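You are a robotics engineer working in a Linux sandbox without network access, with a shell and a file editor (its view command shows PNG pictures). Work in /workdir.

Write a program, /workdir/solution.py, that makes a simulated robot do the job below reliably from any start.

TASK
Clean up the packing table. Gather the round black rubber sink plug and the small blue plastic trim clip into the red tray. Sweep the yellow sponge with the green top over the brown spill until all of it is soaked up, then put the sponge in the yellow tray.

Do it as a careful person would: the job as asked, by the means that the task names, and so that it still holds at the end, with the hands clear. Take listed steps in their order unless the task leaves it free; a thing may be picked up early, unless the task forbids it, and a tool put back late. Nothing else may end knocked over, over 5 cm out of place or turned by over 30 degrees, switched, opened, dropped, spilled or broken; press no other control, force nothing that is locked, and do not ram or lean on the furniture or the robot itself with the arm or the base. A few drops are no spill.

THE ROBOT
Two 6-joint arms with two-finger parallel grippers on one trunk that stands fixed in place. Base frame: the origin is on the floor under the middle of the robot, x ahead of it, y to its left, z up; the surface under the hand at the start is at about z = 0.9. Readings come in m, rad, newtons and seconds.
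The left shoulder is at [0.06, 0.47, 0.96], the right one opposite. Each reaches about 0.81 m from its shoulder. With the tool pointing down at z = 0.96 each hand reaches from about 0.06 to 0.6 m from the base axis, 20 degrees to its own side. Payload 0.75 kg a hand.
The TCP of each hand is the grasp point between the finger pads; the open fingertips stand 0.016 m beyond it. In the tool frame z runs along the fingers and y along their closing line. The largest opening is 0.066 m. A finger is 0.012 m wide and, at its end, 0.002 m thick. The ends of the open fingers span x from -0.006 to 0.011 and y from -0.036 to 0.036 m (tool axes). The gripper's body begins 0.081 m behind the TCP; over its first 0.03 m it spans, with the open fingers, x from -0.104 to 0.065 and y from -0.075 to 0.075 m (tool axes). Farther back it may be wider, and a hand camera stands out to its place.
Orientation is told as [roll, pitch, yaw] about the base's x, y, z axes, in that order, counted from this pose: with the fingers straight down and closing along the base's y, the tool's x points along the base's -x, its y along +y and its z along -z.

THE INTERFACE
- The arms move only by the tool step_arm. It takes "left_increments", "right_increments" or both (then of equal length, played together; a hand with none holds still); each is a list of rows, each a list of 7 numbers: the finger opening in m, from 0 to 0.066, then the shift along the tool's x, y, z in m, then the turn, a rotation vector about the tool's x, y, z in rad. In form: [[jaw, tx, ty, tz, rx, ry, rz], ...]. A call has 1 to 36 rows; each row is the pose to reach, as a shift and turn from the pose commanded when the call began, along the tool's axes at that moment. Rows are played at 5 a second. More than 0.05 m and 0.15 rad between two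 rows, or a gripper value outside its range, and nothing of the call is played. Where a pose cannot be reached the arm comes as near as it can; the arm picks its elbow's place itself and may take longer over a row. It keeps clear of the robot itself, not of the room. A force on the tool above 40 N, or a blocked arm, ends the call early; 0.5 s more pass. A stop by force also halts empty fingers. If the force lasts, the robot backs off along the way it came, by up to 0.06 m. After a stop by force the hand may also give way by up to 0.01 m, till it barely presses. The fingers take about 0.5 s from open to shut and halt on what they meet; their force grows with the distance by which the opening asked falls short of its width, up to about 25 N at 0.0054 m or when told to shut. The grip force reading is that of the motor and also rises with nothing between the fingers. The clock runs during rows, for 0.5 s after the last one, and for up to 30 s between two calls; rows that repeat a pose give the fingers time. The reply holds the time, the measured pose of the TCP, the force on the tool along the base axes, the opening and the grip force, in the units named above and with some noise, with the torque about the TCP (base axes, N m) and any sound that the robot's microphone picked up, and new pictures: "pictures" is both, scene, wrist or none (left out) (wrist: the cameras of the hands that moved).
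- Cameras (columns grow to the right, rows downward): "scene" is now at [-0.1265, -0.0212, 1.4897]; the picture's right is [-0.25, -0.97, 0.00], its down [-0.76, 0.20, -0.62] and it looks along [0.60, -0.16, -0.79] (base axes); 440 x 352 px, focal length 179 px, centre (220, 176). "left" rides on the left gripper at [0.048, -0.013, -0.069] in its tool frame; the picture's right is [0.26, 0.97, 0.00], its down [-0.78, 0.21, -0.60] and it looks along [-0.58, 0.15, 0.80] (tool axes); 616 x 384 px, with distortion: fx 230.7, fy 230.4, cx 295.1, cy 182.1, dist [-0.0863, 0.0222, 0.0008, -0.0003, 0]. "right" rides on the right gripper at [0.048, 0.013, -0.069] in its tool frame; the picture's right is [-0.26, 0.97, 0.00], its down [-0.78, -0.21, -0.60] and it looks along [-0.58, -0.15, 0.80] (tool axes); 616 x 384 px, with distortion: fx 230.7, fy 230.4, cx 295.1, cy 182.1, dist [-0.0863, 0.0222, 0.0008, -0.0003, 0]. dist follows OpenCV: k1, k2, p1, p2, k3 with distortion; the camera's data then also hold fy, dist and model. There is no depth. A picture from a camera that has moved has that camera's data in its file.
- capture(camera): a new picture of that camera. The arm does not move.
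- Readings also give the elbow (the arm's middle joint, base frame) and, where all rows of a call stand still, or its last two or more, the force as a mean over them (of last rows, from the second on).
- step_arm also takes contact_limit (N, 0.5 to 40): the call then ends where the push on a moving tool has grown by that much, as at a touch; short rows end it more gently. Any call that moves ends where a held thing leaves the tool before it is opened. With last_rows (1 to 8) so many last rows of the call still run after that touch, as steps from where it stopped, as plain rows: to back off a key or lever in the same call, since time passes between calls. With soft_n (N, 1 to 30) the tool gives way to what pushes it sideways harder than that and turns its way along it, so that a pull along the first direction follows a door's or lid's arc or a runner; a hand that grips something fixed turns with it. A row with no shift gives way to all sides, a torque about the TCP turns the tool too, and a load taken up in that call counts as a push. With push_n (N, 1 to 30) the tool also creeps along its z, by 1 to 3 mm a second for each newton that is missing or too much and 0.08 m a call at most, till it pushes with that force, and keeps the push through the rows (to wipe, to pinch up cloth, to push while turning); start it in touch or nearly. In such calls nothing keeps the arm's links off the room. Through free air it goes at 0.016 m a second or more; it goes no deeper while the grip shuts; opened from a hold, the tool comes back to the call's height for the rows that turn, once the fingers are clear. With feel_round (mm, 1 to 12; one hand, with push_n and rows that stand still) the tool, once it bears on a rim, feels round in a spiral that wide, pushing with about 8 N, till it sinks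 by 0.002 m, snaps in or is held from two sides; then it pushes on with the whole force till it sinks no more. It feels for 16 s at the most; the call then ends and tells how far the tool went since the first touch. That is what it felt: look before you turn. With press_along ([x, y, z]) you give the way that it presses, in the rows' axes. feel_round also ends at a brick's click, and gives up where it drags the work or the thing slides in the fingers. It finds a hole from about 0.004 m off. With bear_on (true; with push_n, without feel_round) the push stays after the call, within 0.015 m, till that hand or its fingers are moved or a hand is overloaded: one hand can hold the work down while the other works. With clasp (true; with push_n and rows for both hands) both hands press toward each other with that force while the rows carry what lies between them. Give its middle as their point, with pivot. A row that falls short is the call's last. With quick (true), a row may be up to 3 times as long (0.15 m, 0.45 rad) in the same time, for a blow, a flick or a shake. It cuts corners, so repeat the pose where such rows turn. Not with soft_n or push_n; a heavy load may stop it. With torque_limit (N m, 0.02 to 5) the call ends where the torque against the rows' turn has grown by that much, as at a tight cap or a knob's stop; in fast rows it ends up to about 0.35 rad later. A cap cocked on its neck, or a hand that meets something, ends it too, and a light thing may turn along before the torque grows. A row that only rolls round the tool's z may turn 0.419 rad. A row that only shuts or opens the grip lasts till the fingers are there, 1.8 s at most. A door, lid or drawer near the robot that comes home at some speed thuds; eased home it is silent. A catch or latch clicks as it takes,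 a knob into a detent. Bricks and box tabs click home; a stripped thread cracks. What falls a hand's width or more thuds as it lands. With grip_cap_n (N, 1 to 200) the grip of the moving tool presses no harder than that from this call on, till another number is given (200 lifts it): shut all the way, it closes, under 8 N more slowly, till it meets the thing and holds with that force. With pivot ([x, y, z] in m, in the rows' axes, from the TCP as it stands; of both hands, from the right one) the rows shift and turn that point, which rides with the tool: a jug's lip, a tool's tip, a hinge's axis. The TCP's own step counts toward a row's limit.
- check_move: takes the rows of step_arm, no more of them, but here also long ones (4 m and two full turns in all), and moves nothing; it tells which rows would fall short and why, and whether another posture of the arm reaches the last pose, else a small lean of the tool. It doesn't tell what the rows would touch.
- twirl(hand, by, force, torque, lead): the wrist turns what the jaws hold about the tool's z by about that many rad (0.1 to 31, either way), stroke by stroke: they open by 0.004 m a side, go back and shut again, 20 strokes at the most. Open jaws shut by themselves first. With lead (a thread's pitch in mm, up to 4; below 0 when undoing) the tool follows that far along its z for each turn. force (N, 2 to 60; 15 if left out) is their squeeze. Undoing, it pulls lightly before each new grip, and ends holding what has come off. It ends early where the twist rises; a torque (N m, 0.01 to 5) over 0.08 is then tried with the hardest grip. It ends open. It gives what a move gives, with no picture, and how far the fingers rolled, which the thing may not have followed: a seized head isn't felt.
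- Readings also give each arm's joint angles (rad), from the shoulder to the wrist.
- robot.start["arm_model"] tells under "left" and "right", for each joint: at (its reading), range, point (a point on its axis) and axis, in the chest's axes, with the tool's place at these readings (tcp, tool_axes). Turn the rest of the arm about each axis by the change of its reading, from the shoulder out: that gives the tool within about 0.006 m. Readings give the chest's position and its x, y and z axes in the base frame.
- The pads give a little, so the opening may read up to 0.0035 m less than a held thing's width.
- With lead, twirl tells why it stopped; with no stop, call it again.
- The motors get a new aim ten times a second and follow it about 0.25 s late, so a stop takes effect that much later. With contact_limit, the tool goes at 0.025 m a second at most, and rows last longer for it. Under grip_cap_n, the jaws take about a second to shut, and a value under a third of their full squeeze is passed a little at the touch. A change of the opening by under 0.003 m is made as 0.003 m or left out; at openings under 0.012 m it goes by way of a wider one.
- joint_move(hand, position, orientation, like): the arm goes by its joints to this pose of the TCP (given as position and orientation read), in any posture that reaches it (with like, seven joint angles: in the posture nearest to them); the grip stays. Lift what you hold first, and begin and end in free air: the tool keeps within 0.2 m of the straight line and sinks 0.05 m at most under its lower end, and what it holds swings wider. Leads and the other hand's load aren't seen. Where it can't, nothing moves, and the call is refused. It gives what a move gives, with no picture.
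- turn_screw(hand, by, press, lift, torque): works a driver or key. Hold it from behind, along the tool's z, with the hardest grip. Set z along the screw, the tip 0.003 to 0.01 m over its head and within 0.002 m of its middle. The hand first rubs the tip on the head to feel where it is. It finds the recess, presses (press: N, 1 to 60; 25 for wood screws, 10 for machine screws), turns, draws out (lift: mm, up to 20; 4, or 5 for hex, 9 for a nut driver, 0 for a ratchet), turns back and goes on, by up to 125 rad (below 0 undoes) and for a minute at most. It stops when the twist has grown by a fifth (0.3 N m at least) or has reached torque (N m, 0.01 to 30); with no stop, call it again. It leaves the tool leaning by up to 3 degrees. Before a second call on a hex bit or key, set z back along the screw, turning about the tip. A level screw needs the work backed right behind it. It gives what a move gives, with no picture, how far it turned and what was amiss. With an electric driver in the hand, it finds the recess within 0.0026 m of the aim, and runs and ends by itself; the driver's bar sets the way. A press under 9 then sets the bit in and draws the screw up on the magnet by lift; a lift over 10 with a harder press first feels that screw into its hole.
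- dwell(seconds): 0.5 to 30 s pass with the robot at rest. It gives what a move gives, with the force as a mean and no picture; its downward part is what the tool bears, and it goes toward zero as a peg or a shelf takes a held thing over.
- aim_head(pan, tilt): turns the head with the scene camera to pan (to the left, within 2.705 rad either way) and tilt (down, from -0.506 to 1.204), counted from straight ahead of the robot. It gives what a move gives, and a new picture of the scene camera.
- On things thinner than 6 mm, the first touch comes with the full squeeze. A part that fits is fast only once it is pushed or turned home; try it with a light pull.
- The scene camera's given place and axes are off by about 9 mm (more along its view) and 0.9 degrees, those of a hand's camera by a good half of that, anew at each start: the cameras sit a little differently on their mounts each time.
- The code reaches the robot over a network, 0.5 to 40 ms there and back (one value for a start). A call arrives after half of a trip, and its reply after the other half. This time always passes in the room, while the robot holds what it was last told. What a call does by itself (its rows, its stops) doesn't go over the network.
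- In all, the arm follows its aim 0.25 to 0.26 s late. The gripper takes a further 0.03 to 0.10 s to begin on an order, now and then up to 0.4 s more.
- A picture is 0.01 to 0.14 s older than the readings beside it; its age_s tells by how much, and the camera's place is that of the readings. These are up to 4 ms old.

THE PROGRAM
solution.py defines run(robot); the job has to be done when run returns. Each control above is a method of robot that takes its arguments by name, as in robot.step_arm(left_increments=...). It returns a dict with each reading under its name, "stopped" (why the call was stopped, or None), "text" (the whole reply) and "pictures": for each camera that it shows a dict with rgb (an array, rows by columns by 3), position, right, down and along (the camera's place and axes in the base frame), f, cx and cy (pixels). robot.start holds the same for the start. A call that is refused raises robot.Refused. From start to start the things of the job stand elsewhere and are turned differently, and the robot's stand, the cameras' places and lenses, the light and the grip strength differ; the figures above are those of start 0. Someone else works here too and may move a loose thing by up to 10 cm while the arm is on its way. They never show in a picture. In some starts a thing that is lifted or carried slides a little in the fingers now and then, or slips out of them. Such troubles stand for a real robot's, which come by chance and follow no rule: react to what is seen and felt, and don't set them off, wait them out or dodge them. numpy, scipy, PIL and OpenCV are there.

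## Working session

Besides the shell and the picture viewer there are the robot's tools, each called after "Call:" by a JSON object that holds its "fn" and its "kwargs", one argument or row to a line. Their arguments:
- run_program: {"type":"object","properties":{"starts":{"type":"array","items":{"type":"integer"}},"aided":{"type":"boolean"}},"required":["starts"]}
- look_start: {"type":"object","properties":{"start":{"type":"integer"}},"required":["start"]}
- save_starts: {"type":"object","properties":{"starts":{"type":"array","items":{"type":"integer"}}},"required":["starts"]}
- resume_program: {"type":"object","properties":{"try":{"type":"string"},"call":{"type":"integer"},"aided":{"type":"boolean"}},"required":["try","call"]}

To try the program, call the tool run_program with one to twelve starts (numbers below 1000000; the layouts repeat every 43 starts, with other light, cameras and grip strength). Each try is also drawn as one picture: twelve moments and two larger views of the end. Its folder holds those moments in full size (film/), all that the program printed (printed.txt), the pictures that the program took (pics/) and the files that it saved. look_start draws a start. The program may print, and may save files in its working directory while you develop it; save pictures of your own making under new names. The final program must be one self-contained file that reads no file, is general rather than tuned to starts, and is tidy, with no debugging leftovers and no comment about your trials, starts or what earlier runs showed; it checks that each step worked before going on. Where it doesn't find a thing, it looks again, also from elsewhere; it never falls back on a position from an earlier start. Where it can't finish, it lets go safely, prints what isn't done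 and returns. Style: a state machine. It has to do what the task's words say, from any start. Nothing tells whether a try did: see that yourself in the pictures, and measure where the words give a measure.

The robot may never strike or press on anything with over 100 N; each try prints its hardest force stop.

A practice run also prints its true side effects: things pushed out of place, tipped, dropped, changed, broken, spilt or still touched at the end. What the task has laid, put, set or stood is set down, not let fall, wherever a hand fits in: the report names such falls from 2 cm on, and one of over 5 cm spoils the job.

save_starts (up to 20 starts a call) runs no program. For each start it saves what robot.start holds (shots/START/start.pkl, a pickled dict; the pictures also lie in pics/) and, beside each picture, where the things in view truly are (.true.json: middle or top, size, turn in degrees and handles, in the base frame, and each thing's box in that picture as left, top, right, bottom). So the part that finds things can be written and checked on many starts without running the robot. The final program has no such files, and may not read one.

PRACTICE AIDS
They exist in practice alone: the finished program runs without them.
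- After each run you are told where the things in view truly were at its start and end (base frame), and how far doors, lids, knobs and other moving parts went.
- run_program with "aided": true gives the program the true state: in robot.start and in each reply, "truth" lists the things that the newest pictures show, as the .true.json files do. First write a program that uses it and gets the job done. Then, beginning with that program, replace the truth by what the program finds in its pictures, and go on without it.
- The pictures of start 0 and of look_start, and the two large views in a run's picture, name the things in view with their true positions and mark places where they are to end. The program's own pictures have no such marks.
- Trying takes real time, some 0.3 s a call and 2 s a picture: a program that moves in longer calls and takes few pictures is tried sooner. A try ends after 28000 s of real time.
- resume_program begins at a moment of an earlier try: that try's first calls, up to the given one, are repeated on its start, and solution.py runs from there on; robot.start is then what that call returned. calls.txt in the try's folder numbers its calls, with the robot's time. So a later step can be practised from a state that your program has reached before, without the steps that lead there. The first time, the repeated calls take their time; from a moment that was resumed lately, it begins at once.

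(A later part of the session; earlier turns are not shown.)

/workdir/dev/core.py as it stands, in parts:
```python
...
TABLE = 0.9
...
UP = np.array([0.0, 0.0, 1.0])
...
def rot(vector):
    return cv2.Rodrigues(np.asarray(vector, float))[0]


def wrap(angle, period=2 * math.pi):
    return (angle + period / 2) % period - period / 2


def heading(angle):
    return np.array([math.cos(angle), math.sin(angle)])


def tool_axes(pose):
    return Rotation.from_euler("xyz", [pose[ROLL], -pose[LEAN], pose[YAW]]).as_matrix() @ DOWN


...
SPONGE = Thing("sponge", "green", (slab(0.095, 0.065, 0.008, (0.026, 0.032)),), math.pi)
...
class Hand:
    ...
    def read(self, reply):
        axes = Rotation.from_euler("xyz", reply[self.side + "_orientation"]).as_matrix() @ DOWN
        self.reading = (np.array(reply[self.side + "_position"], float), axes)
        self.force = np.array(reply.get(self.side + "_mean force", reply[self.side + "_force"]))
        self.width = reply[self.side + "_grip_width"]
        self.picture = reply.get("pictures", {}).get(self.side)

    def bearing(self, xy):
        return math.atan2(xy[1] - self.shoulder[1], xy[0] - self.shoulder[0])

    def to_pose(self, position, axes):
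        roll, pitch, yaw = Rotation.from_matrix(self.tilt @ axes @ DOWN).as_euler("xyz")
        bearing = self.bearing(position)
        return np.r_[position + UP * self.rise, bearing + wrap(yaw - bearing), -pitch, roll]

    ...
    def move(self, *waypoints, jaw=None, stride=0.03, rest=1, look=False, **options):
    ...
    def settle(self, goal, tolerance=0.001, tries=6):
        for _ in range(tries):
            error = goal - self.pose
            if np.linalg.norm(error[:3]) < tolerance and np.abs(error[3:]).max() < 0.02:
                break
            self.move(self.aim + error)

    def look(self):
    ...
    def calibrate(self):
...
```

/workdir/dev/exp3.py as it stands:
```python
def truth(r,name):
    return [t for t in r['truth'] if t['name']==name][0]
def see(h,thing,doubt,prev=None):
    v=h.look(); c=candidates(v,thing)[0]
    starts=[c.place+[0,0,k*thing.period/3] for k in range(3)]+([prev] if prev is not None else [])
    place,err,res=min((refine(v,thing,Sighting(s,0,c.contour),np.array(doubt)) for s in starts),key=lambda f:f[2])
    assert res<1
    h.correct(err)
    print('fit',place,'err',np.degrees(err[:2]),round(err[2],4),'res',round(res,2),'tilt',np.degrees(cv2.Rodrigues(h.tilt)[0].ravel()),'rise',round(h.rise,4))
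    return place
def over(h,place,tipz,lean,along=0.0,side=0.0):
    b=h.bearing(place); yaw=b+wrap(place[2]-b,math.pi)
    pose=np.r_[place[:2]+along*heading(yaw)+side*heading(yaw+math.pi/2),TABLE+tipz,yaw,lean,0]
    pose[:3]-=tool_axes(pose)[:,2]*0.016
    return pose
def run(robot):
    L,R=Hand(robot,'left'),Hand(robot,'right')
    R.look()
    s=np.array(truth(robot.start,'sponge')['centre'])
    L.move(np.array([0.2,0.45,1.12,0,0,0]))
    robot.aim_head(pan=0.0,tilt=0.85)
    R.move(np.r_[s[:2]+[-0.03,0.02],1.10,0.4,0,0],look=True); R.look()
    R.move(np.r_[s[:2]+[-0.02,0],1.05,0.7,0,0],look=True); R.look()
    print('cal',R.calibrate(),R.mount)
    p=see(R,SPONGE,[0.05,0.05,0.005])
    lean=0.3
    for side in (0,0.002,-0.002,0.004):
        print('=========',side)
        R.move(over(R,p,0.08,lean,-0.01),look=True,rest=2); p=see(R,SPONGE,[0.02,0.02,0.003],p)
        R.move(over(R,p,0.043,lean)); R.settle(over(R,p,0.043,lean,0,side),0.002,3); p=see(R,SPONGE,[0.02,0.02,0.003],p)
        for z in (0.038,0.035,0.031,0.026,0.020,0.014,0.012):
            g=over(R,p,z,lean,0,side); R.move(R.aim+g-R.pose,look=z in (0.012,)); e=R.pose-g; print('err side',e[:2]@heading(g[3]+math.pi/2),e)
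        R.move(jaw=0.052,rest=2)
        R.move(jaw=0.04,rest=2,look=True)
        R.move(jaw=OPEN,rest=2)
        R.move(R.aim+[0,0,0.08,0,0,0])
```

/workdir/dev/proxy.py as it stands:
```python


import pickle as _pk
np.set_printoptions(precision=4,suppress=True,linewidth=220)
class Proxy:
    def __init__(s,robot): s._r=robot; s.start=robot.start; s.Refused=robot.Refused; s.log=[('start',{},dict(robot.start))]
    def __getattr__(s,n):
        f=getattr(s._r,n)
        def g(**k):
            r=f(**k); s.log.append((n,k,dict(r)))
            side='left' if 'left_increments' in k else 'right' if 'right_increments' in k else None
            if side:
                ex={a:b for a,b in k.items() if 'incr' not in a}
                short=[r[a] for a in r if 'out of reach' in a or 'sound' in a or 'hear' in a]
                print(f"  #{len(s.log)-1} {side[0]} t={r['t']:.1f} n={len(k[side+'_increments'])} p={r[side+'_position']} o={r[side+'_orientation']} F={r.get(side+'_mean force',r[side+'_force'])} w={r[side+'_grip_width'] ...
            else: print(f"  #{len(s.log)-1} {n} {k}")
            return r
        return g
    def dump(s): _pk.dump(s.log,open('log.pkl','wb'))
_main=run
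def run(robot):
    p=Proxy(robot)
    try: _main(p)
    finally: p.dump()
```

View /workdir/tmp/b.png

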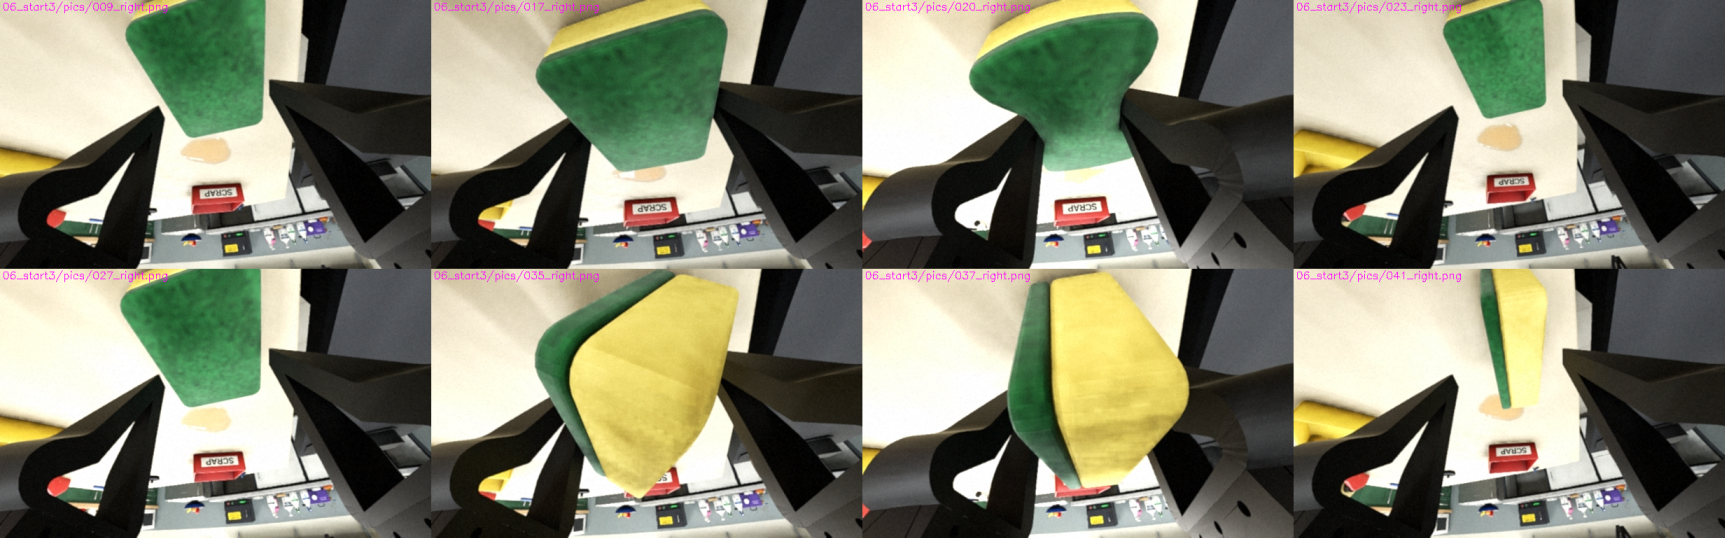

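```bash
cd /workdir; python3 - <<'E'
s=open('dev/exp3.py').read()
s=s[:s.index('def run(robot)')]
s+='''
def straddle(h,p,lean,sign,shift,depth,roll,bias=0.0):
    b=h.bearing(p); yaw=b+wrap(p[2]-b,math.pi)
    across=np.r_[heading(yaw+math.pi/2),0]
    axes=rot(np.r_[heading(yaw),0]*(-sign*roll))@tool_axes([0,0,0,yaw,lean,0])
    tip=np.r_[p[:2],TABLE+0.032-depth]+across*(sign*(0.033-shift)+bias)
    pos=tip-axes@[0,sign*0.033,0.016]
    return h.to_pose(pos-UP*h.rise,h.tilt.T@axes)
def run(robot):
    L,R=Hand(robot,'left'),Hand(robot,'right')
    R.look()
    s=np.array(truth(robot.start,'sponge')['centre'])
    L.move(np.array([0.3,0.12,1.08,-1.2,0,0]),jaw=0.066)
    robot.aim_head(pan=0.0,tilt=0.85)
    R.move(np.r_[s[:2]+[-0.03,0.02],1.10,0.4,0,0],look=True); R.look()
    R.move(np.r_[s[:2]+[-0.02,0],1.05,0.7,0,0],look=True); R.look()
    print('cal',R.calibrate(),R.mount)
    p=see(R,SPONGE,[0.05,0.05,0.005])
    lean=0.3
    for k,(sign,side) in enumerate(((1,0.003),(1,-0.003),(-1,0.003),(-1,0.0))):
        print('=========',sign,side)
        R.move(over(R,p,0.08,lean,-0.01),look=True,rest=2); p=see(R,SPONGE,[0.02,0.02,0.003],p)
        g=straddle(R,p,lean,sign,-0.006,-0.012,0.24,side)
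        R.move(g); R.settle(g,0.002,3); p=see(R,SPONGE,[0.02,0.02,0.003],p)
        for shift,depth,roll in ((-0.006,-0.003,0.24),(-0.006,0.007,0.24),(0.003,0.009,0.24),(0.0055,0.010,0.14),(0.008,0.012,0.05),(0.008,0.020,0)):
            g=straddle(R,p,lean,sign,shift,depth,roll,side); R.move(R.aim+g-R.pose,look=depth in (0.020,)); e=R.pose-g; print('err side',round(e[:2]@heading(g[3]+math.pi/2),4),e)
        if k==3: break
        R.move(R.aim+[0,0,0.08,0,0,0])
    R.move(jaw=0.047,rest=3,look=True)
    R.move(R.aim+[0,0,0.05,0,0,0],look=True)
    robot.capture(camera='left')
'''
open('dev/exp3.py','w').write(s)
E
cat dev/core.py dev/exp3.py dev/proxy.py > solution.py
```

```text
(no output)
```

Call:
{"fn": "run_program", "kwargs": {
  "starts": [3],
  "aided": true
}}

```text
start 3: the program ran to its end; ended at 57 s after 50 calls; force stops 0; side effects: wash sponge tipped; picture: runs/007_start3/film.png
truly, at the start (base frame, m): trim clip middle [0.403, 0.346, 0.909], turned 179.0 degrees; parts tray middle [0.426, 0.131, 0.92], turned -27.0 degrees; sink plug middle [0.665, 0.199, 0.91], turned -20.0 degrees; sponge middle [0.319, -0.189, 0.916]; parts tray middle [0.617, -0.133, 0.915], turned -152.0 degrees; brake pad box middle [0.38, -0.4, 0.937], turned -86.0 degrees
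truly, at the end (base frame, m): trim clip middle [0.403, 0.346, 0.909], turned 179.0 degrees; parts tray middle [0.426, 0.131, 0.92], turned -27.0 degrees; sink plug middle [0.665, 0.199, 0.91], turned -20.0 degrees; sponge middle [0.304, -0.192, 0.933]; parts tray middle [0.617, -0.133, 0.915], turned -152.0 degrees; brake pad box middle [0.38, -0.4, 0.937], turned -86.0 degrees; top packing table drawer middle [0.424, -0.355, 0.72], slid to 0.0 (shut 0.0, open 0.336); fuel filter box middle [0.38, -0.58, 0.97], turned -98.0 degrees
truly, parts that move: top packing table drawer slides from 0 (shut) to 336 (open) mm: 0 at the start, 0 to 0 on the way, 0 at the end; second packing table drawer slides from 0 (shut) to 336 (open) mm: 0 at the start, 0 to 0 on the way, 0 at the end
93] F=[13.2, 9.9, 0.6] w=0.0659 ff=0.0   
err side -0.0 [ 0.      0.      0.0016  0.002   0.0052 -0.0016]
  #36 r t=42.8 n=2 p=[0.3113, -0.1887, 0.9249] o=[-0.017, -0.302, 1.408] F=[11.1, 8.1, 1.4] w=0.0659 ff=0.1 {'pictures': 'wrist'}  
err side 0.0004 [-0.0004  0.0002  0.0002  0.0016  0.002  -0.0043]
  #37 r t=44.2 n=4 p=[0.3094, -0.19, 0.9969] o=[-0.01, -0.29, 1.407] F=[1.7, 0.2, -10.0] w=0.0659 ff=0.2   
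========= -1 0.0
  #38 r t=45.3 n=3 p=[0.3198, -0.1996, 0.995] o=[-0.014, -0.304, 1.41] F=[4.81, 4.98, 5.3] w=0.0659 ff=0.1 {'pictures': 'wrist'}  
fit [ 0.3111 -0.1835  1.3626] err [-0.3096 -0.0277] -0.0009 res 0.1 tilt [-0.1968  0.6592  0.0047] rise 0.0017
  #39 r t=46.8 n=4 p=[0.3181, -0.1919, 0.9671] o=[0.237, -0.309, 1.293] F=[-12.5, -6.5, -4.0] w=0.0659 ff=0.1   
  #40 r t=47.8 n=2 p=[0.3204, -0.1906, 0.9658] o=[0.243, -0.302, 1.293] F=[-11.7, -7.4, -3.9] w=0.0659 ff=0.1   
  #41 r t=48.5 n=1 p=[0.3205, -0.1905, 0.9659] o=[0.243, -0.302, 1.293] F=[-11.25, -7.58, -2.86] w=0.0659 ff=0.2 {'pictures': 'wrist'}  
fit [ 0.3112 -0.1846  4.5013] err [0.3517 0.1531] 0.0009 res 0.14 tilt [0.1549 0.8123 0.0069] rise 0.0026
  #42 r t=49.6 n=2 p=[0.3231, -0.1901, 0.9598] o=[0.232, -0.293, 1.29] F=[2.1, -1.1, 6.4] w=0.0659 ff=0.2   
err side -0.0021 [ 0.0025  0.0013  0.0047 -0.0005  0.0005 -0.0038]
  #43 r t=50.6 n=2 p=[0.3217, -0.1912, 0.945] o=[0.23, -0.29, 1.286] F=[2.2, -0.5, 6.3] w=0.0659 ff=0.0   
err side -0.001 [ 0.0011  0.0002 -0.0001 -0.0045 -0.0026 -0.0058]
  #44 r t=51.5 n=2 p=[0.3116, -0.19, 0.938] o=[0.25, -0.281, 1.29] F=[7.8, 4.1, 4.5] w=0.0659 ff=0.0   
err side 0.0 [-0.0002 -0.0005 -0.0051 -0.0003 -0.0115  0.0142]
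  #45 r t=52.7 n=3 p=[0.3071, -0.1878, 0.9337] o=[0.145, -0.291, 1.32] F=[13.5, 9.0, 1.7] w=0.0659 ff=0.1   
err side 0.0003 [-0.0001  0.0008 -0.0055 -0.0008 -0.0069  0.0136]
  #46 r t=53.8 n=3 p=[0.3032, -0.1874, 0.935] o=[0.031, -0.304, 1.349] F=[11.9, 8.8, 2.4] w=0.0659 ff=0.0   
err side 0.0 [ 0.      0.0003  0.0006  0.0003  0.0039 -0.0062]
  #47 r t=54.8 n=2 p=[0.3021, -0.1878, 0.9252] o=[-0.016, -0.298, 1.365] F=[11.0, 8.3, 0.1] w=0.0659 ff=0.2 {'pictures': 'wrist'}  
err side 0.0002 [-0.0003 -0.0003  0.0005  0.001  -0.0023 -0.0009]
  #48 r t=56.1 n=3 p=[0.3017, -0.1876, 0.9251] o=[-0.018, -0.297, 1.367] F=[5.07, 3.97, -2.58] w=0.047 ff=0.1 {'pictures': 'wrist'}  
  #49 r t=57.3 n=3 p=[0.2995, -0.1894, 0.9665] o=[-0.007, -0.281, 1.366] F=[0.2, 1.7, -10.1] w=0.047 ff=0.0 {'pictures': 'wrist'}  
  #50 capture {'camera': 'left'}
```

```bash
cd /workdir; ls; ls runs; cat dev/core.py
```

```text
dev
geo.py
mont.py
pics
runs
shots
solution.py
start0
tmp
002_start1
003_start1
004_start1
005_start3
006_start3
007_start3
import math
from dataclasses import dataclass

import cv2
import numpy as np
from scipy.ndimage import map_coordinates
from scipy.optimize import least_squares
from scipy.spatial.transform import Rotation

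TABLE = 0.9
OPEN = 0.066
TIP_CORNER = np.array([0.006, 0.0, 0.016])
UP = np.array([0.0, 0.0, 1.0])
DOWN = np.diag([-1.0, 1.0, -1.0])
X, Y, Z, YAW, LEAN, ROLL = range(6)


# ---------------------------------------------------------------- geometry

def rot(vector):
    return cv2.Rodrigues(np.asarray(vector, float))[0]


def wrap(angle, period=2 * math.pi):
    return (angle + period / 2) % period - period / 2


def heading(angle):
    return np.array([math.cos(angle), math.sin(angle)])


def tool_axes(pose):
    return Rotation.from_euler("xyz", [pose[ROLL], -pose[LEAN], pose[YAW]]).as_matrix() @ DOWN


def slab(length, width, radius, heights):
    arc = np.linspace(0, math.pi / 2, 5)
    corner = np.c_[length / 2 - radius * (1 - np.cos(arc)), width / 2 - radius * (1 - np.sin(arc))]
    ring = np.vstack([corner * s for s in ((1, 1), (-1, 1), (-1, -1), (1, -1))])
    return np.vstack([np.c_[ring, np.full(len(ring), z)] for z in heights])


def rings(*sections):
    arc = np.linspace(0, 2 * math.pi, 24, endpoint=False)
    return np.vstack([np.c_[r * np.cos(arc), r * np.sin(arc), np.full(24, z)] for r, z in sections])


def hull(points):
    return points[cv2.convexHull(points.astype(np.float32), returnPoints=False)[:, 0]]


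def outside(points, polygon):
    edge = np.roll(polygon, -1, 0) - polygon
    normal = np.c_[edge[:, 1], -edge[:, 0]] / (np.linalg.norm(edge, axis=1)[:, None] + 1e-12)
    return (points @ normal.T - (polygon * normal).sum(1)).max(1)


@dataclass(frozen=True, eq=False)
class Thing:
    name: str
    colour: str
    parts: tuple
    period: float

    def placed(self, place):
        turn = rot([0, 0, place[2]])
        return [part @ turn.T + [place[0], place[1], TABLE] for part in self.parts]


def on_its_side(points):
    return points @ rot([0, math.pi / 2 + 0.24, 0]).T + [0.001, 0, 0.0072]


PLUG = Thing("sink plug", "dark", (rings((0.020, 0.0), (0.0235, 0.008), (0.0235, 0.011)),), 0.0)
CLIP = Thing("trim clip", "blue", (on_its_side(rings((0.0095, -0.012), (0.0095, -0.010))),
                                   on_its_side(rings((0.004, -0.010), (0.0045, 0.007), (0.001, 0.012)))), 2 * math.pi)
SPONGE = Thing("sponge", "green", (slab(0.095, 0.065, 0.008, (0.026, 0.032)),), math.pi)
RED_TRAY = Thing("red tray", "red", (slab(0.11, 0.11, 0.004, (0.0, 0.04)),), math.pi / 2)
YELLOW_TRAY = Thing("yellow tray", "yellow", (slab(0.12, 0.12, 0.004, (0.0, 0.03)),), math.pi / 2)


# ---------------------------------------------------------------- seeing

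class View:
    def __init__(self, picture):
        self.position = np.array(picture["position"], float)
        self.axes = np.column_stack([picture["right"], picture["down"], picture["along"]])
        self.pivot = self.position
        self.f = picture["f"]
        self.lens = np.array([[self.f, 0, picture["cx"]], [0, picture.get("fy", self.f), picture["cy"]], [0, 0, 1]])
        self.dist = np.array(picture.get("dist", np.zeros(5)), float)
        rgb = np.asarray(picture["rgb"], np.float32)
        sample = rgb[::4, ::4].reshape(-1, 3)
        high, low = sample.max(1), sample.min(1)
        pale = sample[low >= 0.65 * high]
        white = np.median(pale[pale.max(1) >= np.percentile(pale.max(1), 70)], 0)
        self.image = cv2.GaussianBlur(rgb, (0, 0), 0.6) / np.maximum(white, 1)
        self.fingers = np.zeros(rgb.shape[:2], bool)

    def mask(self, colour):
        r, g, b = cv2.split(self.image)
        high = self.image.max(2)
        if colour == "red":
            found = (r - np.maximum(g, b) > 0.25 * r) & (r > 0.2) & (g - b < 0.3 * (r - b))
        elif colour == "green":
            found = (g - np.maximum(r, b) > 0.13 * g) & (g > 0.12)
        elif colour == "yellow":
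            found = (np.minimum(r, g) - b > 0.3 * high) & (high > 0.35) & (g > 0.7 * r) & (g < 1.15 * r)
        elif colour == "blue":
            found = (b - r > 0.07 + 0.1 * b) & (b > 1.08 * g)
        else:
            found = (high < 0.55) & (high - self.image.min(2) < 0.13)
        return found & ~self.fingers

    def flat(self, pixels):
        pixels = np.asarray(pixels, float).reshape(-1, 1, 2)
        return cv2.undistortPointsIter(pixels, self.lens, self.dist, None, None, (3, 20, 1e-7))[:, 0]

    def rays(self, pixels):
        flat = self.flat(pixels)
        return np.c_[flat, np.ones(len(flat))] @ self.axes.T

    def on_table(self, pixels, height=0.0):
        rays = self.rays(pixels)
        reach = (TABLE + height - self.position[2]) / np.minimum(rays[:, 2], -1e-3)
        return self.position[:2] + rays[:, :2] * reach[:, None]

    def silhouette(self, points, error=(0.0, 0.0, 0.0)):
        tilt = rot([error[0], error[1], 0])
        position = self.pivot + tilt @ (self.position - self.pivot) + UP * error[2]
        seen = (points - position) @ (tilt @ self.axes)
        return hull(seen[:, :2] / np.maximum(seen[:, 2:], 1e-3))

    def blobs(self, colour):
        contours = cv2.findContours(self.mask(colour).astype(np.uint8), cv2.RETR_CCOMP, cv2.CHAIN_APPROX_NONE)
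        return [c[:, 0] for c, link in zip(contours[0], contours[1][0]) if link[3] < 0] if contours[0] else []

    def edge(self, contour, convex):
        border = cv2.convexHull(contour)
        tangent = (np.roll(contour, -2, 0) - np.roll(contour, 2, 0)).astype(float)
        normal = np.c_[-tangent[:, 1], tangent[:, 0]] / (np.linalg.norm(tangent, axis=1)[:, None] + 1e-9)
        across = contour[:, None] + np.linspace(-3, 4, 15)[None, :, None] * normal[:, None]
        where = [across[..., 1], across[..., 0]]
        colour = np.stack([map_coordinates(c, where, order=1, mode="nearest") for c in cv2.split(self.image)], -1)
        inner, outer = colour[:, :2].mean(1), colour[:, -2:].mean(1)
        step = inner - outer
        share = np.einsum("ijk,ik->ij", colour - outer[:, None], step) / ((step ** 2).sum(1)[:, None] + 1e-9)
        points = contour + normal * (np.clip(share, 0, 1).sum(1) * 0.5 - 3.25)[:, None]
        good = outer.max(1) > 0.4
        good &= map_coordinates(self.fingers.astype(float), where, order=0, cval=1.0).max(1) == 0
        if convex:
            good &= np.array([cv2.pointPolygonTest(border, (float(u), float(v)), True) < 2 for u, v in contour])
        return points[good]


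def in_work_area(xy):
    return 0.15 < xy[0] < 0.80 and abs(xy[1]) < 0.55


def overlap(a, b):
    a, b = (1000 * a).astype(np.float32), (1000 * b).astype(np.float32)
    common = cv2.intersectConvexConvex(a, b)[0]
    return common / max(cv2.contourArea(a) + cv2.contourArea(b) - common, 1e-6)


def centroid(polygon):
    m = cv2.moments((1000 * polygon).astype(np.float32))
    return np.array([m["m10"], m["m01"]]) / (1000 * m["m00"]) if m["m00"] else polygon.mean(0)


@dataclass
class Sighting:
    place: np.ndarray
    match: float
    contour: np.ndarray


def candidates(view, thing):
    middle = np.vstack(thing.parts)[:, 2].mean()
    found = []
    for contour in view.blobs(thing.colour):
        if len(contour) < 4:
            continue
        corners = (contour[:, None] + [[-0.5, 0], [0.5, 0], [0, -0.5], [0, 0.5]]).reshape(-1, 2)
        border = hull(corners)
        xy = view.on_table(centroid(border), middle)[0]
        if not in_work_area(xy):
            continue
        shape = view.flat(border)
        filled = min(1.0, (cv2.contourArea(contour) + len(contour) / 2) / cv2.contourArea(border.astype(np.float32)) / 0.7)
        best = None
        for yaw in np.arange(0, max(thing.period, 0.1), math.pi / 12):
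            model = view.silhouette(np.vstack(thing.placed([*xy, yaw])))
            match = filled * overlap(shape, model + centroid(shape) - centroid(model))
            if best is None or match > best.match:
                best = Sighting(np.r_[xy, yaw], match, contour)
            if match < 0.15:
                break
        found.append(best)
    return sorted(found, key=lambda s: -s.match)


def refine(view, thing, sighting, doubt):
    points = view.edge(sighting.contour, len(thing.parts) == 1)
    if len(points) < 12:
        return None
    points = view.flat(points)
    weight = math.sqrt(min(1.0, 30 / len(points)))

    def misfit(x):
        parts = [outside(points, view.silhouette(part, x[3:])) for part in thing.placed(x)]
        return np.min(parts, 0) * view.f

    def cost(x):
        off = misfit(x)
        soft = np.sign(off) * np.sqrt(2 * np.log1p(off ** 2 / 2))
        return np.r_[soft * weight / 0.6, x[3:] / doubt, (x[2] - sighting.place[2]) / 1.0]

    scale = [0.002, 0.002, 0.05, 0.01, 0.01, 0.002]
    x = least_squares(cost, np.r_[sighting.place, 0, 0, 0], x_scale=scale, max_nfev=40).x
    return x[:3], x[3:], float(np.median(np.abs(misfit(x))))


# ---------------------------------------------------------------- one arm

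class Hand:
    def __init__(self, robot, side):
        self.robot, self.side, self.jaw = robot, side, OPEN
        model = robot.start["arm_model"][side]
        joints = np.array(model["point"]) + robot.start["chest position"]
        self.shoulder = joints[1]
        self.upper_arm = np.linalg.norm(joints[3] - joints[1])
        self.forearm = np.linalg.norm(joints[5] - joints[3])
        self.length = np.linalg.norm(np.array(model["tcp"]) - model["point"][5])
        self.tilt, self.rise = np.eye(3), 0.0
        self.mount = np.zeros(3)
        self.backdrop = None
        self.read(robot.start)
        self.sent = self.reading

    def read(self, reply):
        axes = Rotation.from_euler("xyz", reply[self.side + "_orientation"]).as_matrix() @ DOWN
        self.reading = (np.array(reply[self.side + "_position"], float), axes)
        self.force = np.array(reply.get(self.side + "_mean force", reply[self.side + "_force"]))
        self.width = reply[self.side + "_grip_width"]
        self.picture = reply.get("pictures", {}).get(self.side)

    def bearing(self, xy):
        return math.atan2(xy[1] - self.shoulder[1], xy[0] - self.shoulder[0])

    def to_pose(self, position, axes):
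        roll, pitch, yaw = Rotation.from_matrix(self.tilt @ axes @ DOWN).as_euler("xyz")
        bearing = self.bearing(position)
        return np.r_[position + UP * self.rise, bearing + wrap(yaw - bearing), -pitch, roll]

    def from_pose(self, pose):
        return pose[:3] - UP * self.rise, self.tilt.T @ tool_axes(pose)

    @property
    def pose(self):
        return self.to_pose(*self.reading)

    @property
    def aim(self):
        return self.to_pose(*self.sent)

    def reaches(self, pose, spare=0.012):
        position, axes = self.from_pose(pose)
        wrist = position - self.length * axes[:, 2] - self.shoulder
        span = np.linalg.norm(wrist)
        if not 0.2 < span < self.upper_arm + self.forearm - spare:
            return False
        bearing = math.atan2(wrist[1], wrist[0])
        slope = math.asin(wrist[2] / span) - math.acos(
            (span ** 2 + self.forearm ** 2 - self.upper_arm ** 2) / (2 * span * self.forearm))
        forearm = np.r_[heading(bearing) * math.cos(slope), math.sin(slope)]
        return math.acos(forearm @ axes[:, 2]) < 2.15 and abs(pose[YAW] - bearing) < 2.7

    def move(self, *waypoints, jaw=None, stride=0.03, rest=1, look=False, **options):
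        self.jaw = self.jaw if jaw is None else float(np.clip(jaw, 0, OPEN))
        path = [self.aim]
        for goal in waypoints:
            change = goal - path[-1]
            count = math.ceil(max(np.linalg.norm(change[:3]) / stride, np.abs(change[3:]).sum() / 0.13, 1))
            path += list(np.linspace(path[-1], goal, count + 1)[1:])
        path = path[1:] + [path[-1]] * rest
        while path:
            part, path = [self.from_pose(pose) for pose in path[:36]], path[36:]
            origin, axes = self.sent
            rows = [[self.jaw, *(axes.T @ (p - origin)), *Rotation.from_matrix(axes.T @ a).as_rotvec()] for p, a in part]
            if look and not path:
                options["pictures"] = "wrist"
            reply = self.robot.step_arm(**{self.side + "_increments": np.array(rows).tolist()}, **options)
            self.read(reply)
            self.sent = part[-1]
            if reply["stopped"] or "out of reach" in reply["text"]:
                self.sent = self.reading
                return False
        return True

    def settle(self, goal, tolerance=0.001, tries=6):
        for _ in range(tries):
            error = goal - self.pose
            if np.linalg.norm(error[:3]) < tolerance and np.abs(error[3:]).max() < 0.02:
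                break
            self.move(self.aim + error)

    def look(self):
        if self.picture is None:
            self.move(look=True)
        view = View(self.picture)
        position, axes = self.reading
        if self.width > OPEN - 0.001:
            bright = view.image.min(2)
            self.backdrop = bright if self.backdrop is None else np.maximum(self.backdrop, bright)
            view.fingers = cv2.dilate((self.backdrop < 0.55).astype(np.uint8), np.ones((3, 3))) > 0
        view.pivot = position + UP * self.rise
        view.position = view.pivot + self.tilt @ (view.position - position + axes @ self.mount)
        view.axes = self.tilt @ view.axes
        return view

    def calibrate(self):
        view = View(self.picture)
        position, axes = self.reading
        dark = cv2.resize(self.backdrop, None, fx=4, fy=4) < 0.55
        corners = []
        for inward, left in ((1, 95), (-1, 295)):
            window = dark[4 * 60:4 * 220, 4 * left:4 * (left + 200)].astype(np.uint8)
            _, labels, stats, _ = cv2.connectedComponentsWithStats(window)
            v, u = np.nonzero(labels == 1 + np.argmax(stats[1:, cv2.CC_STAT_AREA]))
            sideways = 1.0 if (inward == 1) == (self.side == "left") else 0.2
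            k = np.argmax(inward * sideways * u - v)
            corners.append([(u[k] - 1.5) / 4 + left, (v[k] - 1.5) / 4 + 60])
        rays = view.rays(corners) @ axes
        pair = np.column_stack([-rays[0], rays[1]])
        depths = np.linalg.lstsq(pair, [0, OPEN, 0], rcond=None)[0]
        mount = TIP_CORNER - depths @ rays / 2 - axes.T @ (view.position - position)
        good = np.linalg.norm(pair @ depths - [0, OPEN, 0]) < 0.0015 and np.linalg.norm(mount) < 0.028
        if good:
            self.mount = mount
        return good

    def correct(self, error):
        self.tilt = rot([error[0], error[1], 0]) @ self.tilt
        self.rise += error[2]
```

```bash
cd /workdir; cat dev/exp3.py; cat dev/proxy.py; ls runs/007_start3/pics; cat mont.py
```

```text
def truth(r,name):
    return [t for t in r['truth'] if t['name']==name][0]
def see(h,thing,doubt,prev=None):
    v=h.look(); c=candidates(v,thing)[0]
    starts=[c.place+[0,0,k*thing.period/3] for k in range(3)]+([prev] if prev is not None else [])
    place,err,res=min((refine(v,thing,Sighting(s,0,c.contour),np.array(doubt)) for s in starts),key=lambda f:f[2])
    assert res<1
    h.correct(err)
    print('fit',place,'err',np.degrees(err[:2]),round(err[2],4),'res',round(res,2),'tilt',np.degrees(cv2.Rodrigues(h.tilt)[0].ravel()),'rise',round(h.rise,4))
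    return place
def over(h,place,tipz,lean,along=0.0,side=0.0):
    b=h.bearing(place); yaw=b+wrap(place[2]-b,math.pi)
    pose=np.r_[place[:2]+along*heading(yaw)+side*heading(yaw+math.pi/2),TABLE+tipz,yaw,lean,0]
    pose[:3]-=tool_axes(pose)[:,2]*0.016
    return pose

def straddle(h,p,lean,sign,shift,depth,roll,bias=0.0):
    b=h.bearing(p); yaw=b+wrap(p[2]-b,math.pi)
    across=np.r_[heading(yaw+math.pi/2),0]
    axes=rot(np.r_[heading(yaw),0]*(-sign*roll))@tool_axes([0,0,0,yaw,lean,0])
    tip=np.r_[p[:2],TABLE+0.032-depth]+across*(sign*(0.033-shift)+bias)
    pos=tip-axes@[0,sign*0.033,0.016]
    return h.to_pose(pos-UP*h.rise,h.tilt.T@axes)
def run(robot):
    L,R=Hand(robot,'left'),Hand(robot,'right')
    R.look()
    s=np.array(truth(robot.start,'sponge')['centre'])
    L.move(np.array([0.3,0.12,1.08,-1.2,0,0]),jaw=0.066)
    robot.aim_head(pan=0.0,tilt=0.85)
    R.move(np.r_[s[:2]+[-0.03,0.02],1.10,0.4,0,0],look=True); R.look()
    R.move(np.r_[s[:2]+[-0.02,0],1.05,0.7,0,0],look=True); R.look()
    print('cal',R.calibrate(),R.mount)
    p=see(R,SPONGE,[0.05,0.05,0.005])
    lean=0.3
    for k,(sign,side) in enumerate(((1,0.003),(1,-0.003),(-1,0.003),(-1,0.0))):
        print('=========',sign,side)
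        R.move(over(R,p,0.08,lean,-0.01),look=True,rest=2); p=see(R,SPONGE,[0.02,0.02,0.003],p)
        g=straddle(R,p,lean,sign,-0.006,-0.012,0.24,side)
        R.move(g); R.settle(g,0.002,3); p=see(R,SPONGE,[0.02,0.02,0.003],p)
        for shift,depth,roll in ((-0.006,-0.003,0.24),(-0.006,0.007,0.24),(0.003,0.009,0.24),(0.0055,0.010,0.14),(0.008,0.012,0.05),(0.008,0.020,0)):
            g=straddle(R,p,lean,sign,shift,depth,roll,side); R.move(R.aim+g-R.pose,look=depth in (0.020,)); e=R.pose-g; print('err side',round(e[:2]@heading(g[3]+math.pi/2),4),e)
        if k==3: break
        R.move(R.aim+[0,0,0.08,0,0,0])
    R.move(jaw=0.047,rest=3,look=True)
    R.move(R.aim+[0,0,0.05,0,0,0],look=True)
    robot.capture(camera='left')


import pickle as _pk
np.set_printoptions(precision=4,suppress=True,linewidth=220)
class Proxy:
    def __init__(s,robot): s._r=robot; s.start=robot.start; s.Refused=robot.Refused; s.log=[('start',{},dict(robot.start))]
    def __getattr__(s,n):
        f=getattr(s._r,n)
        def g(**k):
            r=f(**k); s.log.append((n,k,dict(r)))
            side='left' if 'left_increments' in k else 'right' if 'right_increments' in k else None
            if side:
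                ex={a:b for a,b in k.items() if 'incr' not in a}
                short=[r[a] for a in r if 'out of reach' in a or 'sound' in a or 'hear' in a]
                print(f"  #{len(s.log)-1} {side[0]} t={r['t']:.1f} n={len(k[side+'_increments'])} p={r[side+'_position']} o={r[side+'_orientation']} F={r.get(side+'_mean force',r[side+'_force'])} w={r[side+'_grip_width']} ff={r[side+'_finger_force']} {ex or ''} {r['stopped'] or ''} {short or ''}")
            else: print(f"  #{len(s.log)-1} {n} {k}")
            return r
        return g
    def dump(s): _pk.dump(s.log,open('log.pkl','wb'))
_main=run
def run(robot):
    p=Proxy(robot)
    try: _main(p)
    finally: p.dump()
000_left.json
000_left.png
000_right.json
000_right.png
000_scene.json
000_scene.png
002_scene.json
002_scene.png
003_right.json
003_right.png
004_right.json
004_right.png
005_right.json
005_right.png
009_right.json
009_right.png
016_right.json
016_right.png
019_right.json
019_right.png
022_right.json
022_right.png
029_right.json
029_right.png
032_right.json
032_right.png
035_right.json
035_right.png
042_right.json
042_right.png
045_right.json
045_right.png
048_right.json
048_right.png
056_right.json
056_right.png
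057_right.json
057_right.png
058_right.json
058_right.png
059_left.json
059_left.png
import sys, cv2, numpy as np
def montage(ims, cols, out, scale=1, labels=None):
    h=max(i.shape[0] for i in ims); w=max(i.shape[1] for i in ims)
    rows=(len(ims)+cols-1)//cols
    M=np.zeros((rows*h,cols*w,3),np.uint8)
    for k,i in enumerate(ims):
        i=i.copy()
        if labels: cv2.putText(i,str(labels[k]),(3,14),cv2.FONT_HERSHEY_SIMPLEX,0.5,(255,0,255),1)
        M[k//cols*h:k//cols*h+i.shape[0],k%cols*w:k%cols*w+i.shape[1]]=i
    if scale!=1: M=cv2.resize(M,None,fx=scale,fy=scale,interpolation=cv2.INTER_CUBIC if scale>1 else cv2.INTER_AREA)
    cv2.imwrite(out,M)
if __name__=='__main__':
    out=sys.argv[1]; cols=int(sys.argv[2]); sc=float(sys.argv[3])
    montage([cv2.imread(f) for f in sys.argv[4:]],cols,out,sc,[f[-28:] for f in sys.argv[4:]])
```

```bash
cd /workdir; P=runs/007_start3/pics; python3 mont.py tmp/a.png 3 0.7 $P/009_right.png $P/016_right.png $P/022_right.png $P/029_right.png $P/035_right.png $P/042_right.png $P/048_right.png $P/056_right.png $P/059_left.png; tail -40 runs/007_start3/printed.txt
```

```text
fit [ 0.3236 -0.1856  1.404 ] err [0.5992 0.0704] 0.0016 res 0.12 tilt [-0.0652  0.4895  0.0056] rise 0.0016
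  #28 r t=34.9 n=4 p=[0.3262, -0.1926, 0.9682] o=[0.239, -0.302, 1.335] F=[-13.5, -7.2, -2.4] w=0.0659 ff=0.1   
  #29 r t=35.8 n=2 p=[0.3304, -0.1918, 0.9641] o=[0.246, -0.298, 1.334] F=[-13.0, -6.9, -3.1] w=0.0659 ff=0.0   
  #30 r t=36.6 n=1 p=[0.3306, -0.1917, 0.9643] o=[0.246, -0.298, 1.334] F=[-11.42, -6.95, -3.39] w=0.0659 ff=0.0 {'pictures': 'wrist'}  
fit [ 0.3233 -0.186   4.5443] err [0.178  0.1974] 0.001 res 0.17 tilt [0.1128 0.6869 0.0065] rise 0.0026
  #31 r t=37.7 n=2 p=[0.3331, -0.1918, 0.9594] o=[0.23, -0.299, 1.332] F=[-1.6, -1.9, 2.7] w=0.0659 ff=0.1   
err side -0.003 [ 0.0031  0.0002  0.0043 -0.001   0.0069 -0.0081]
  #32 r t=38.6 n=2 p=[0.3316, -0.1915, 0.9453] o=[0.241, -0.288, 1.327] F=[2.3, -0.6, 7.3] w=0.0659 ff=0.0   
err side -0.0014 [ 0.0016  0.0005  0.0002 -0.0058 -0.0041  0.0029]
  #33 r t=39.6 n=2 p=[0.3221, -0.1916, 0.9346] o=[0.249, -0.276, 1.328] F=[11.6, 6.2, 3.0] w=0.0659 ff=0.0   
err side -0.0012 [ 0.001  -0.0011 -0.0085 -0.0047 -0.0161  0.0108]
  #34 r t=40.7 n=3 p=[0.3156, -0.1883, 0.9368] o=[0.145, -0.291, 1.363] F=[14.4, 8.5, 1.6] w=0.0659 ff=0.1   
err side 0.0012 [-0.001   0.0014 -0.0023 -0.0001 -0.0065  0.0112]
  #35 r t=41.9 n=3 p=[0.3125, -0.189, 0.9359] o=[0.038, -0.305, 1.393] F=[13.2, 9.9, 0.6] w=0.0659 ff=0.0   
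err side -0.0 [ 0.      0.      0.0016  0.002   0.0052 -0.0016]
  #36 r t=42.8 n=2 p=[0.3113, -0.1887, 0.9249] o=[-0.017, -0.302, 1.408] F=[11.1, 8.1, 1.4] w=0.0659 ff=0.1 {'pictures': 'wrist'}  
err side 0.0004 [-0.0004  0.0002  0.0002  0.0016  0.002  -0.0043]
  #37 r t=44.2 n=4 p=[0.3094, -0.19, 0.9969] o=[-0.01, -0.29, 1.407] F=[1.7, 0.2, -10.0] w=0.0659 ff=0.2   
========= -1 0.0
  #38 r t=45.3 n=3 p=[0.3198, -0.1996, 0.995] o=[-0.014, -0.304, 1.41] F=[4.81, 4.98, 5.3] w=0.0659 ff=0.1 {'pictures': 'wrist'}  
fit [ 0.3111 -0.1835  1.3626] err [-0.3096 -0.0277] -0.0009 res 0.1 tilt [-0.1968  0.6592  0.0047] rise 0.0017
  #39 r t=46.8 n=4 p=[0.3181, -0.1919, 0.9671] o=[0.237, -0.309, 1.293] F=[-12.5, -6.5, -4.0] w=0.0659 ff=0.1   
  #40 r t=47.8 n=2 p=[0.3204, -0.1906, 0.9658] o=[0.243, -0.302, 1.293] F=[-11.7, -7.4, -3.9] w=0.0659 ff=0.1   
  #41 r t=48.5 n=1 p=[0.3205, -0.1905, 0.9659] o=[0.243, -0.302, 1.293] F=[-11.25, -7.58, -2.86] w=0.0659 ff=0.2 {'pictures': 'wrist'}  
fit [ 0.3112 -0.1846  4.5013] err [0.3517 0.1531] 0.0009 res 0.14 tilt [0.1549 0.8123 0.0069] rise 0.0026
  #42 r t=49.6 n=2 p=[0.3231, -0.1901, 0.9598] o=[0.232, -0.293, 1.29] F=[2.1, -1.1, 6.4] w=0.0659 ff=0.2   
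err side -0.0021 [ 0.0025  0.0013  0.0047 -0.0005  0.0005 -0.0038]
  #43 r t=50.6 n=2 p=[0.3217, -0.1912, 0.945] o=[0.23, -0.29, 1.286] F=[2.2, -0.5, 6.3] w=0.0659 ff=0.0   
err side -0.001 [ 0.0011  0.0002 -0.0001 -0.0045 -0.0026 -0.0058]
  #44 r t=51.5 n=2 p=[0.3116, -0.19, 0.938] o=[0.25, -0.281, 1.29] F=[7.8, 4.1, 4.5] w=0.0659 ff=0.0   
err side 0.0 [-0.0002 -0.0005 -0.0051 -0.0003 -0.0115  0.0142]
  #45 r t=52.7 n=3 p=[0.3071, -0.1878, 0.9337] o=[0.145, -0.291, 1.32] F=[13.5, 9.0, 1.7] w=0.0659 ff=0.1   
err side 0.0003 [-0.0001  0.0008 -0.0055 -0.0008 -0.0069  0.0136]
  #46 r t=53.8 n=3 p=[0.3032, -0.1874, 0.935] o=[0.031, -0.304, 1.349] F=[11.9, 8.8, 2.4] w=0.0659 ff=0.0   
err side 0.0 [ 0.      0.0003  0.0006  0.0003  0.0039 -0.0062]
  #47 r t=54.8 n=2 p=[0.3021, -0.1878, 0.9252] o=[-0.016, -0.298, 1.365] F=[11.0, 8.3, 0.1] w=0.0659 ff=0.2 {'pictures': 'wrist'}  
err side 0.0002 [-0.0003 -0.0003  0.0005  0.001  -0.0023 -0.0009]
  #48 r t=56.1 n=3 p=[0.3017, -0.1876, 0.9251] o=[-0.018, -0.297, 1.367] F=[5.07, 3.97, -2.58] w=0.047 ff=0.1 {'pictures': 'wrist'}  
  #49 r t=57.3 n=3 p=[0.2995, -0.1894, 0.9665] o=[-0.007, -0.281, 1.366] F=[0.2, 1.7, -10.1] w=0.047 ff=0.0 {'pictures': 'wrist'}  
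  #50 capture {'camera': 'left'}
```

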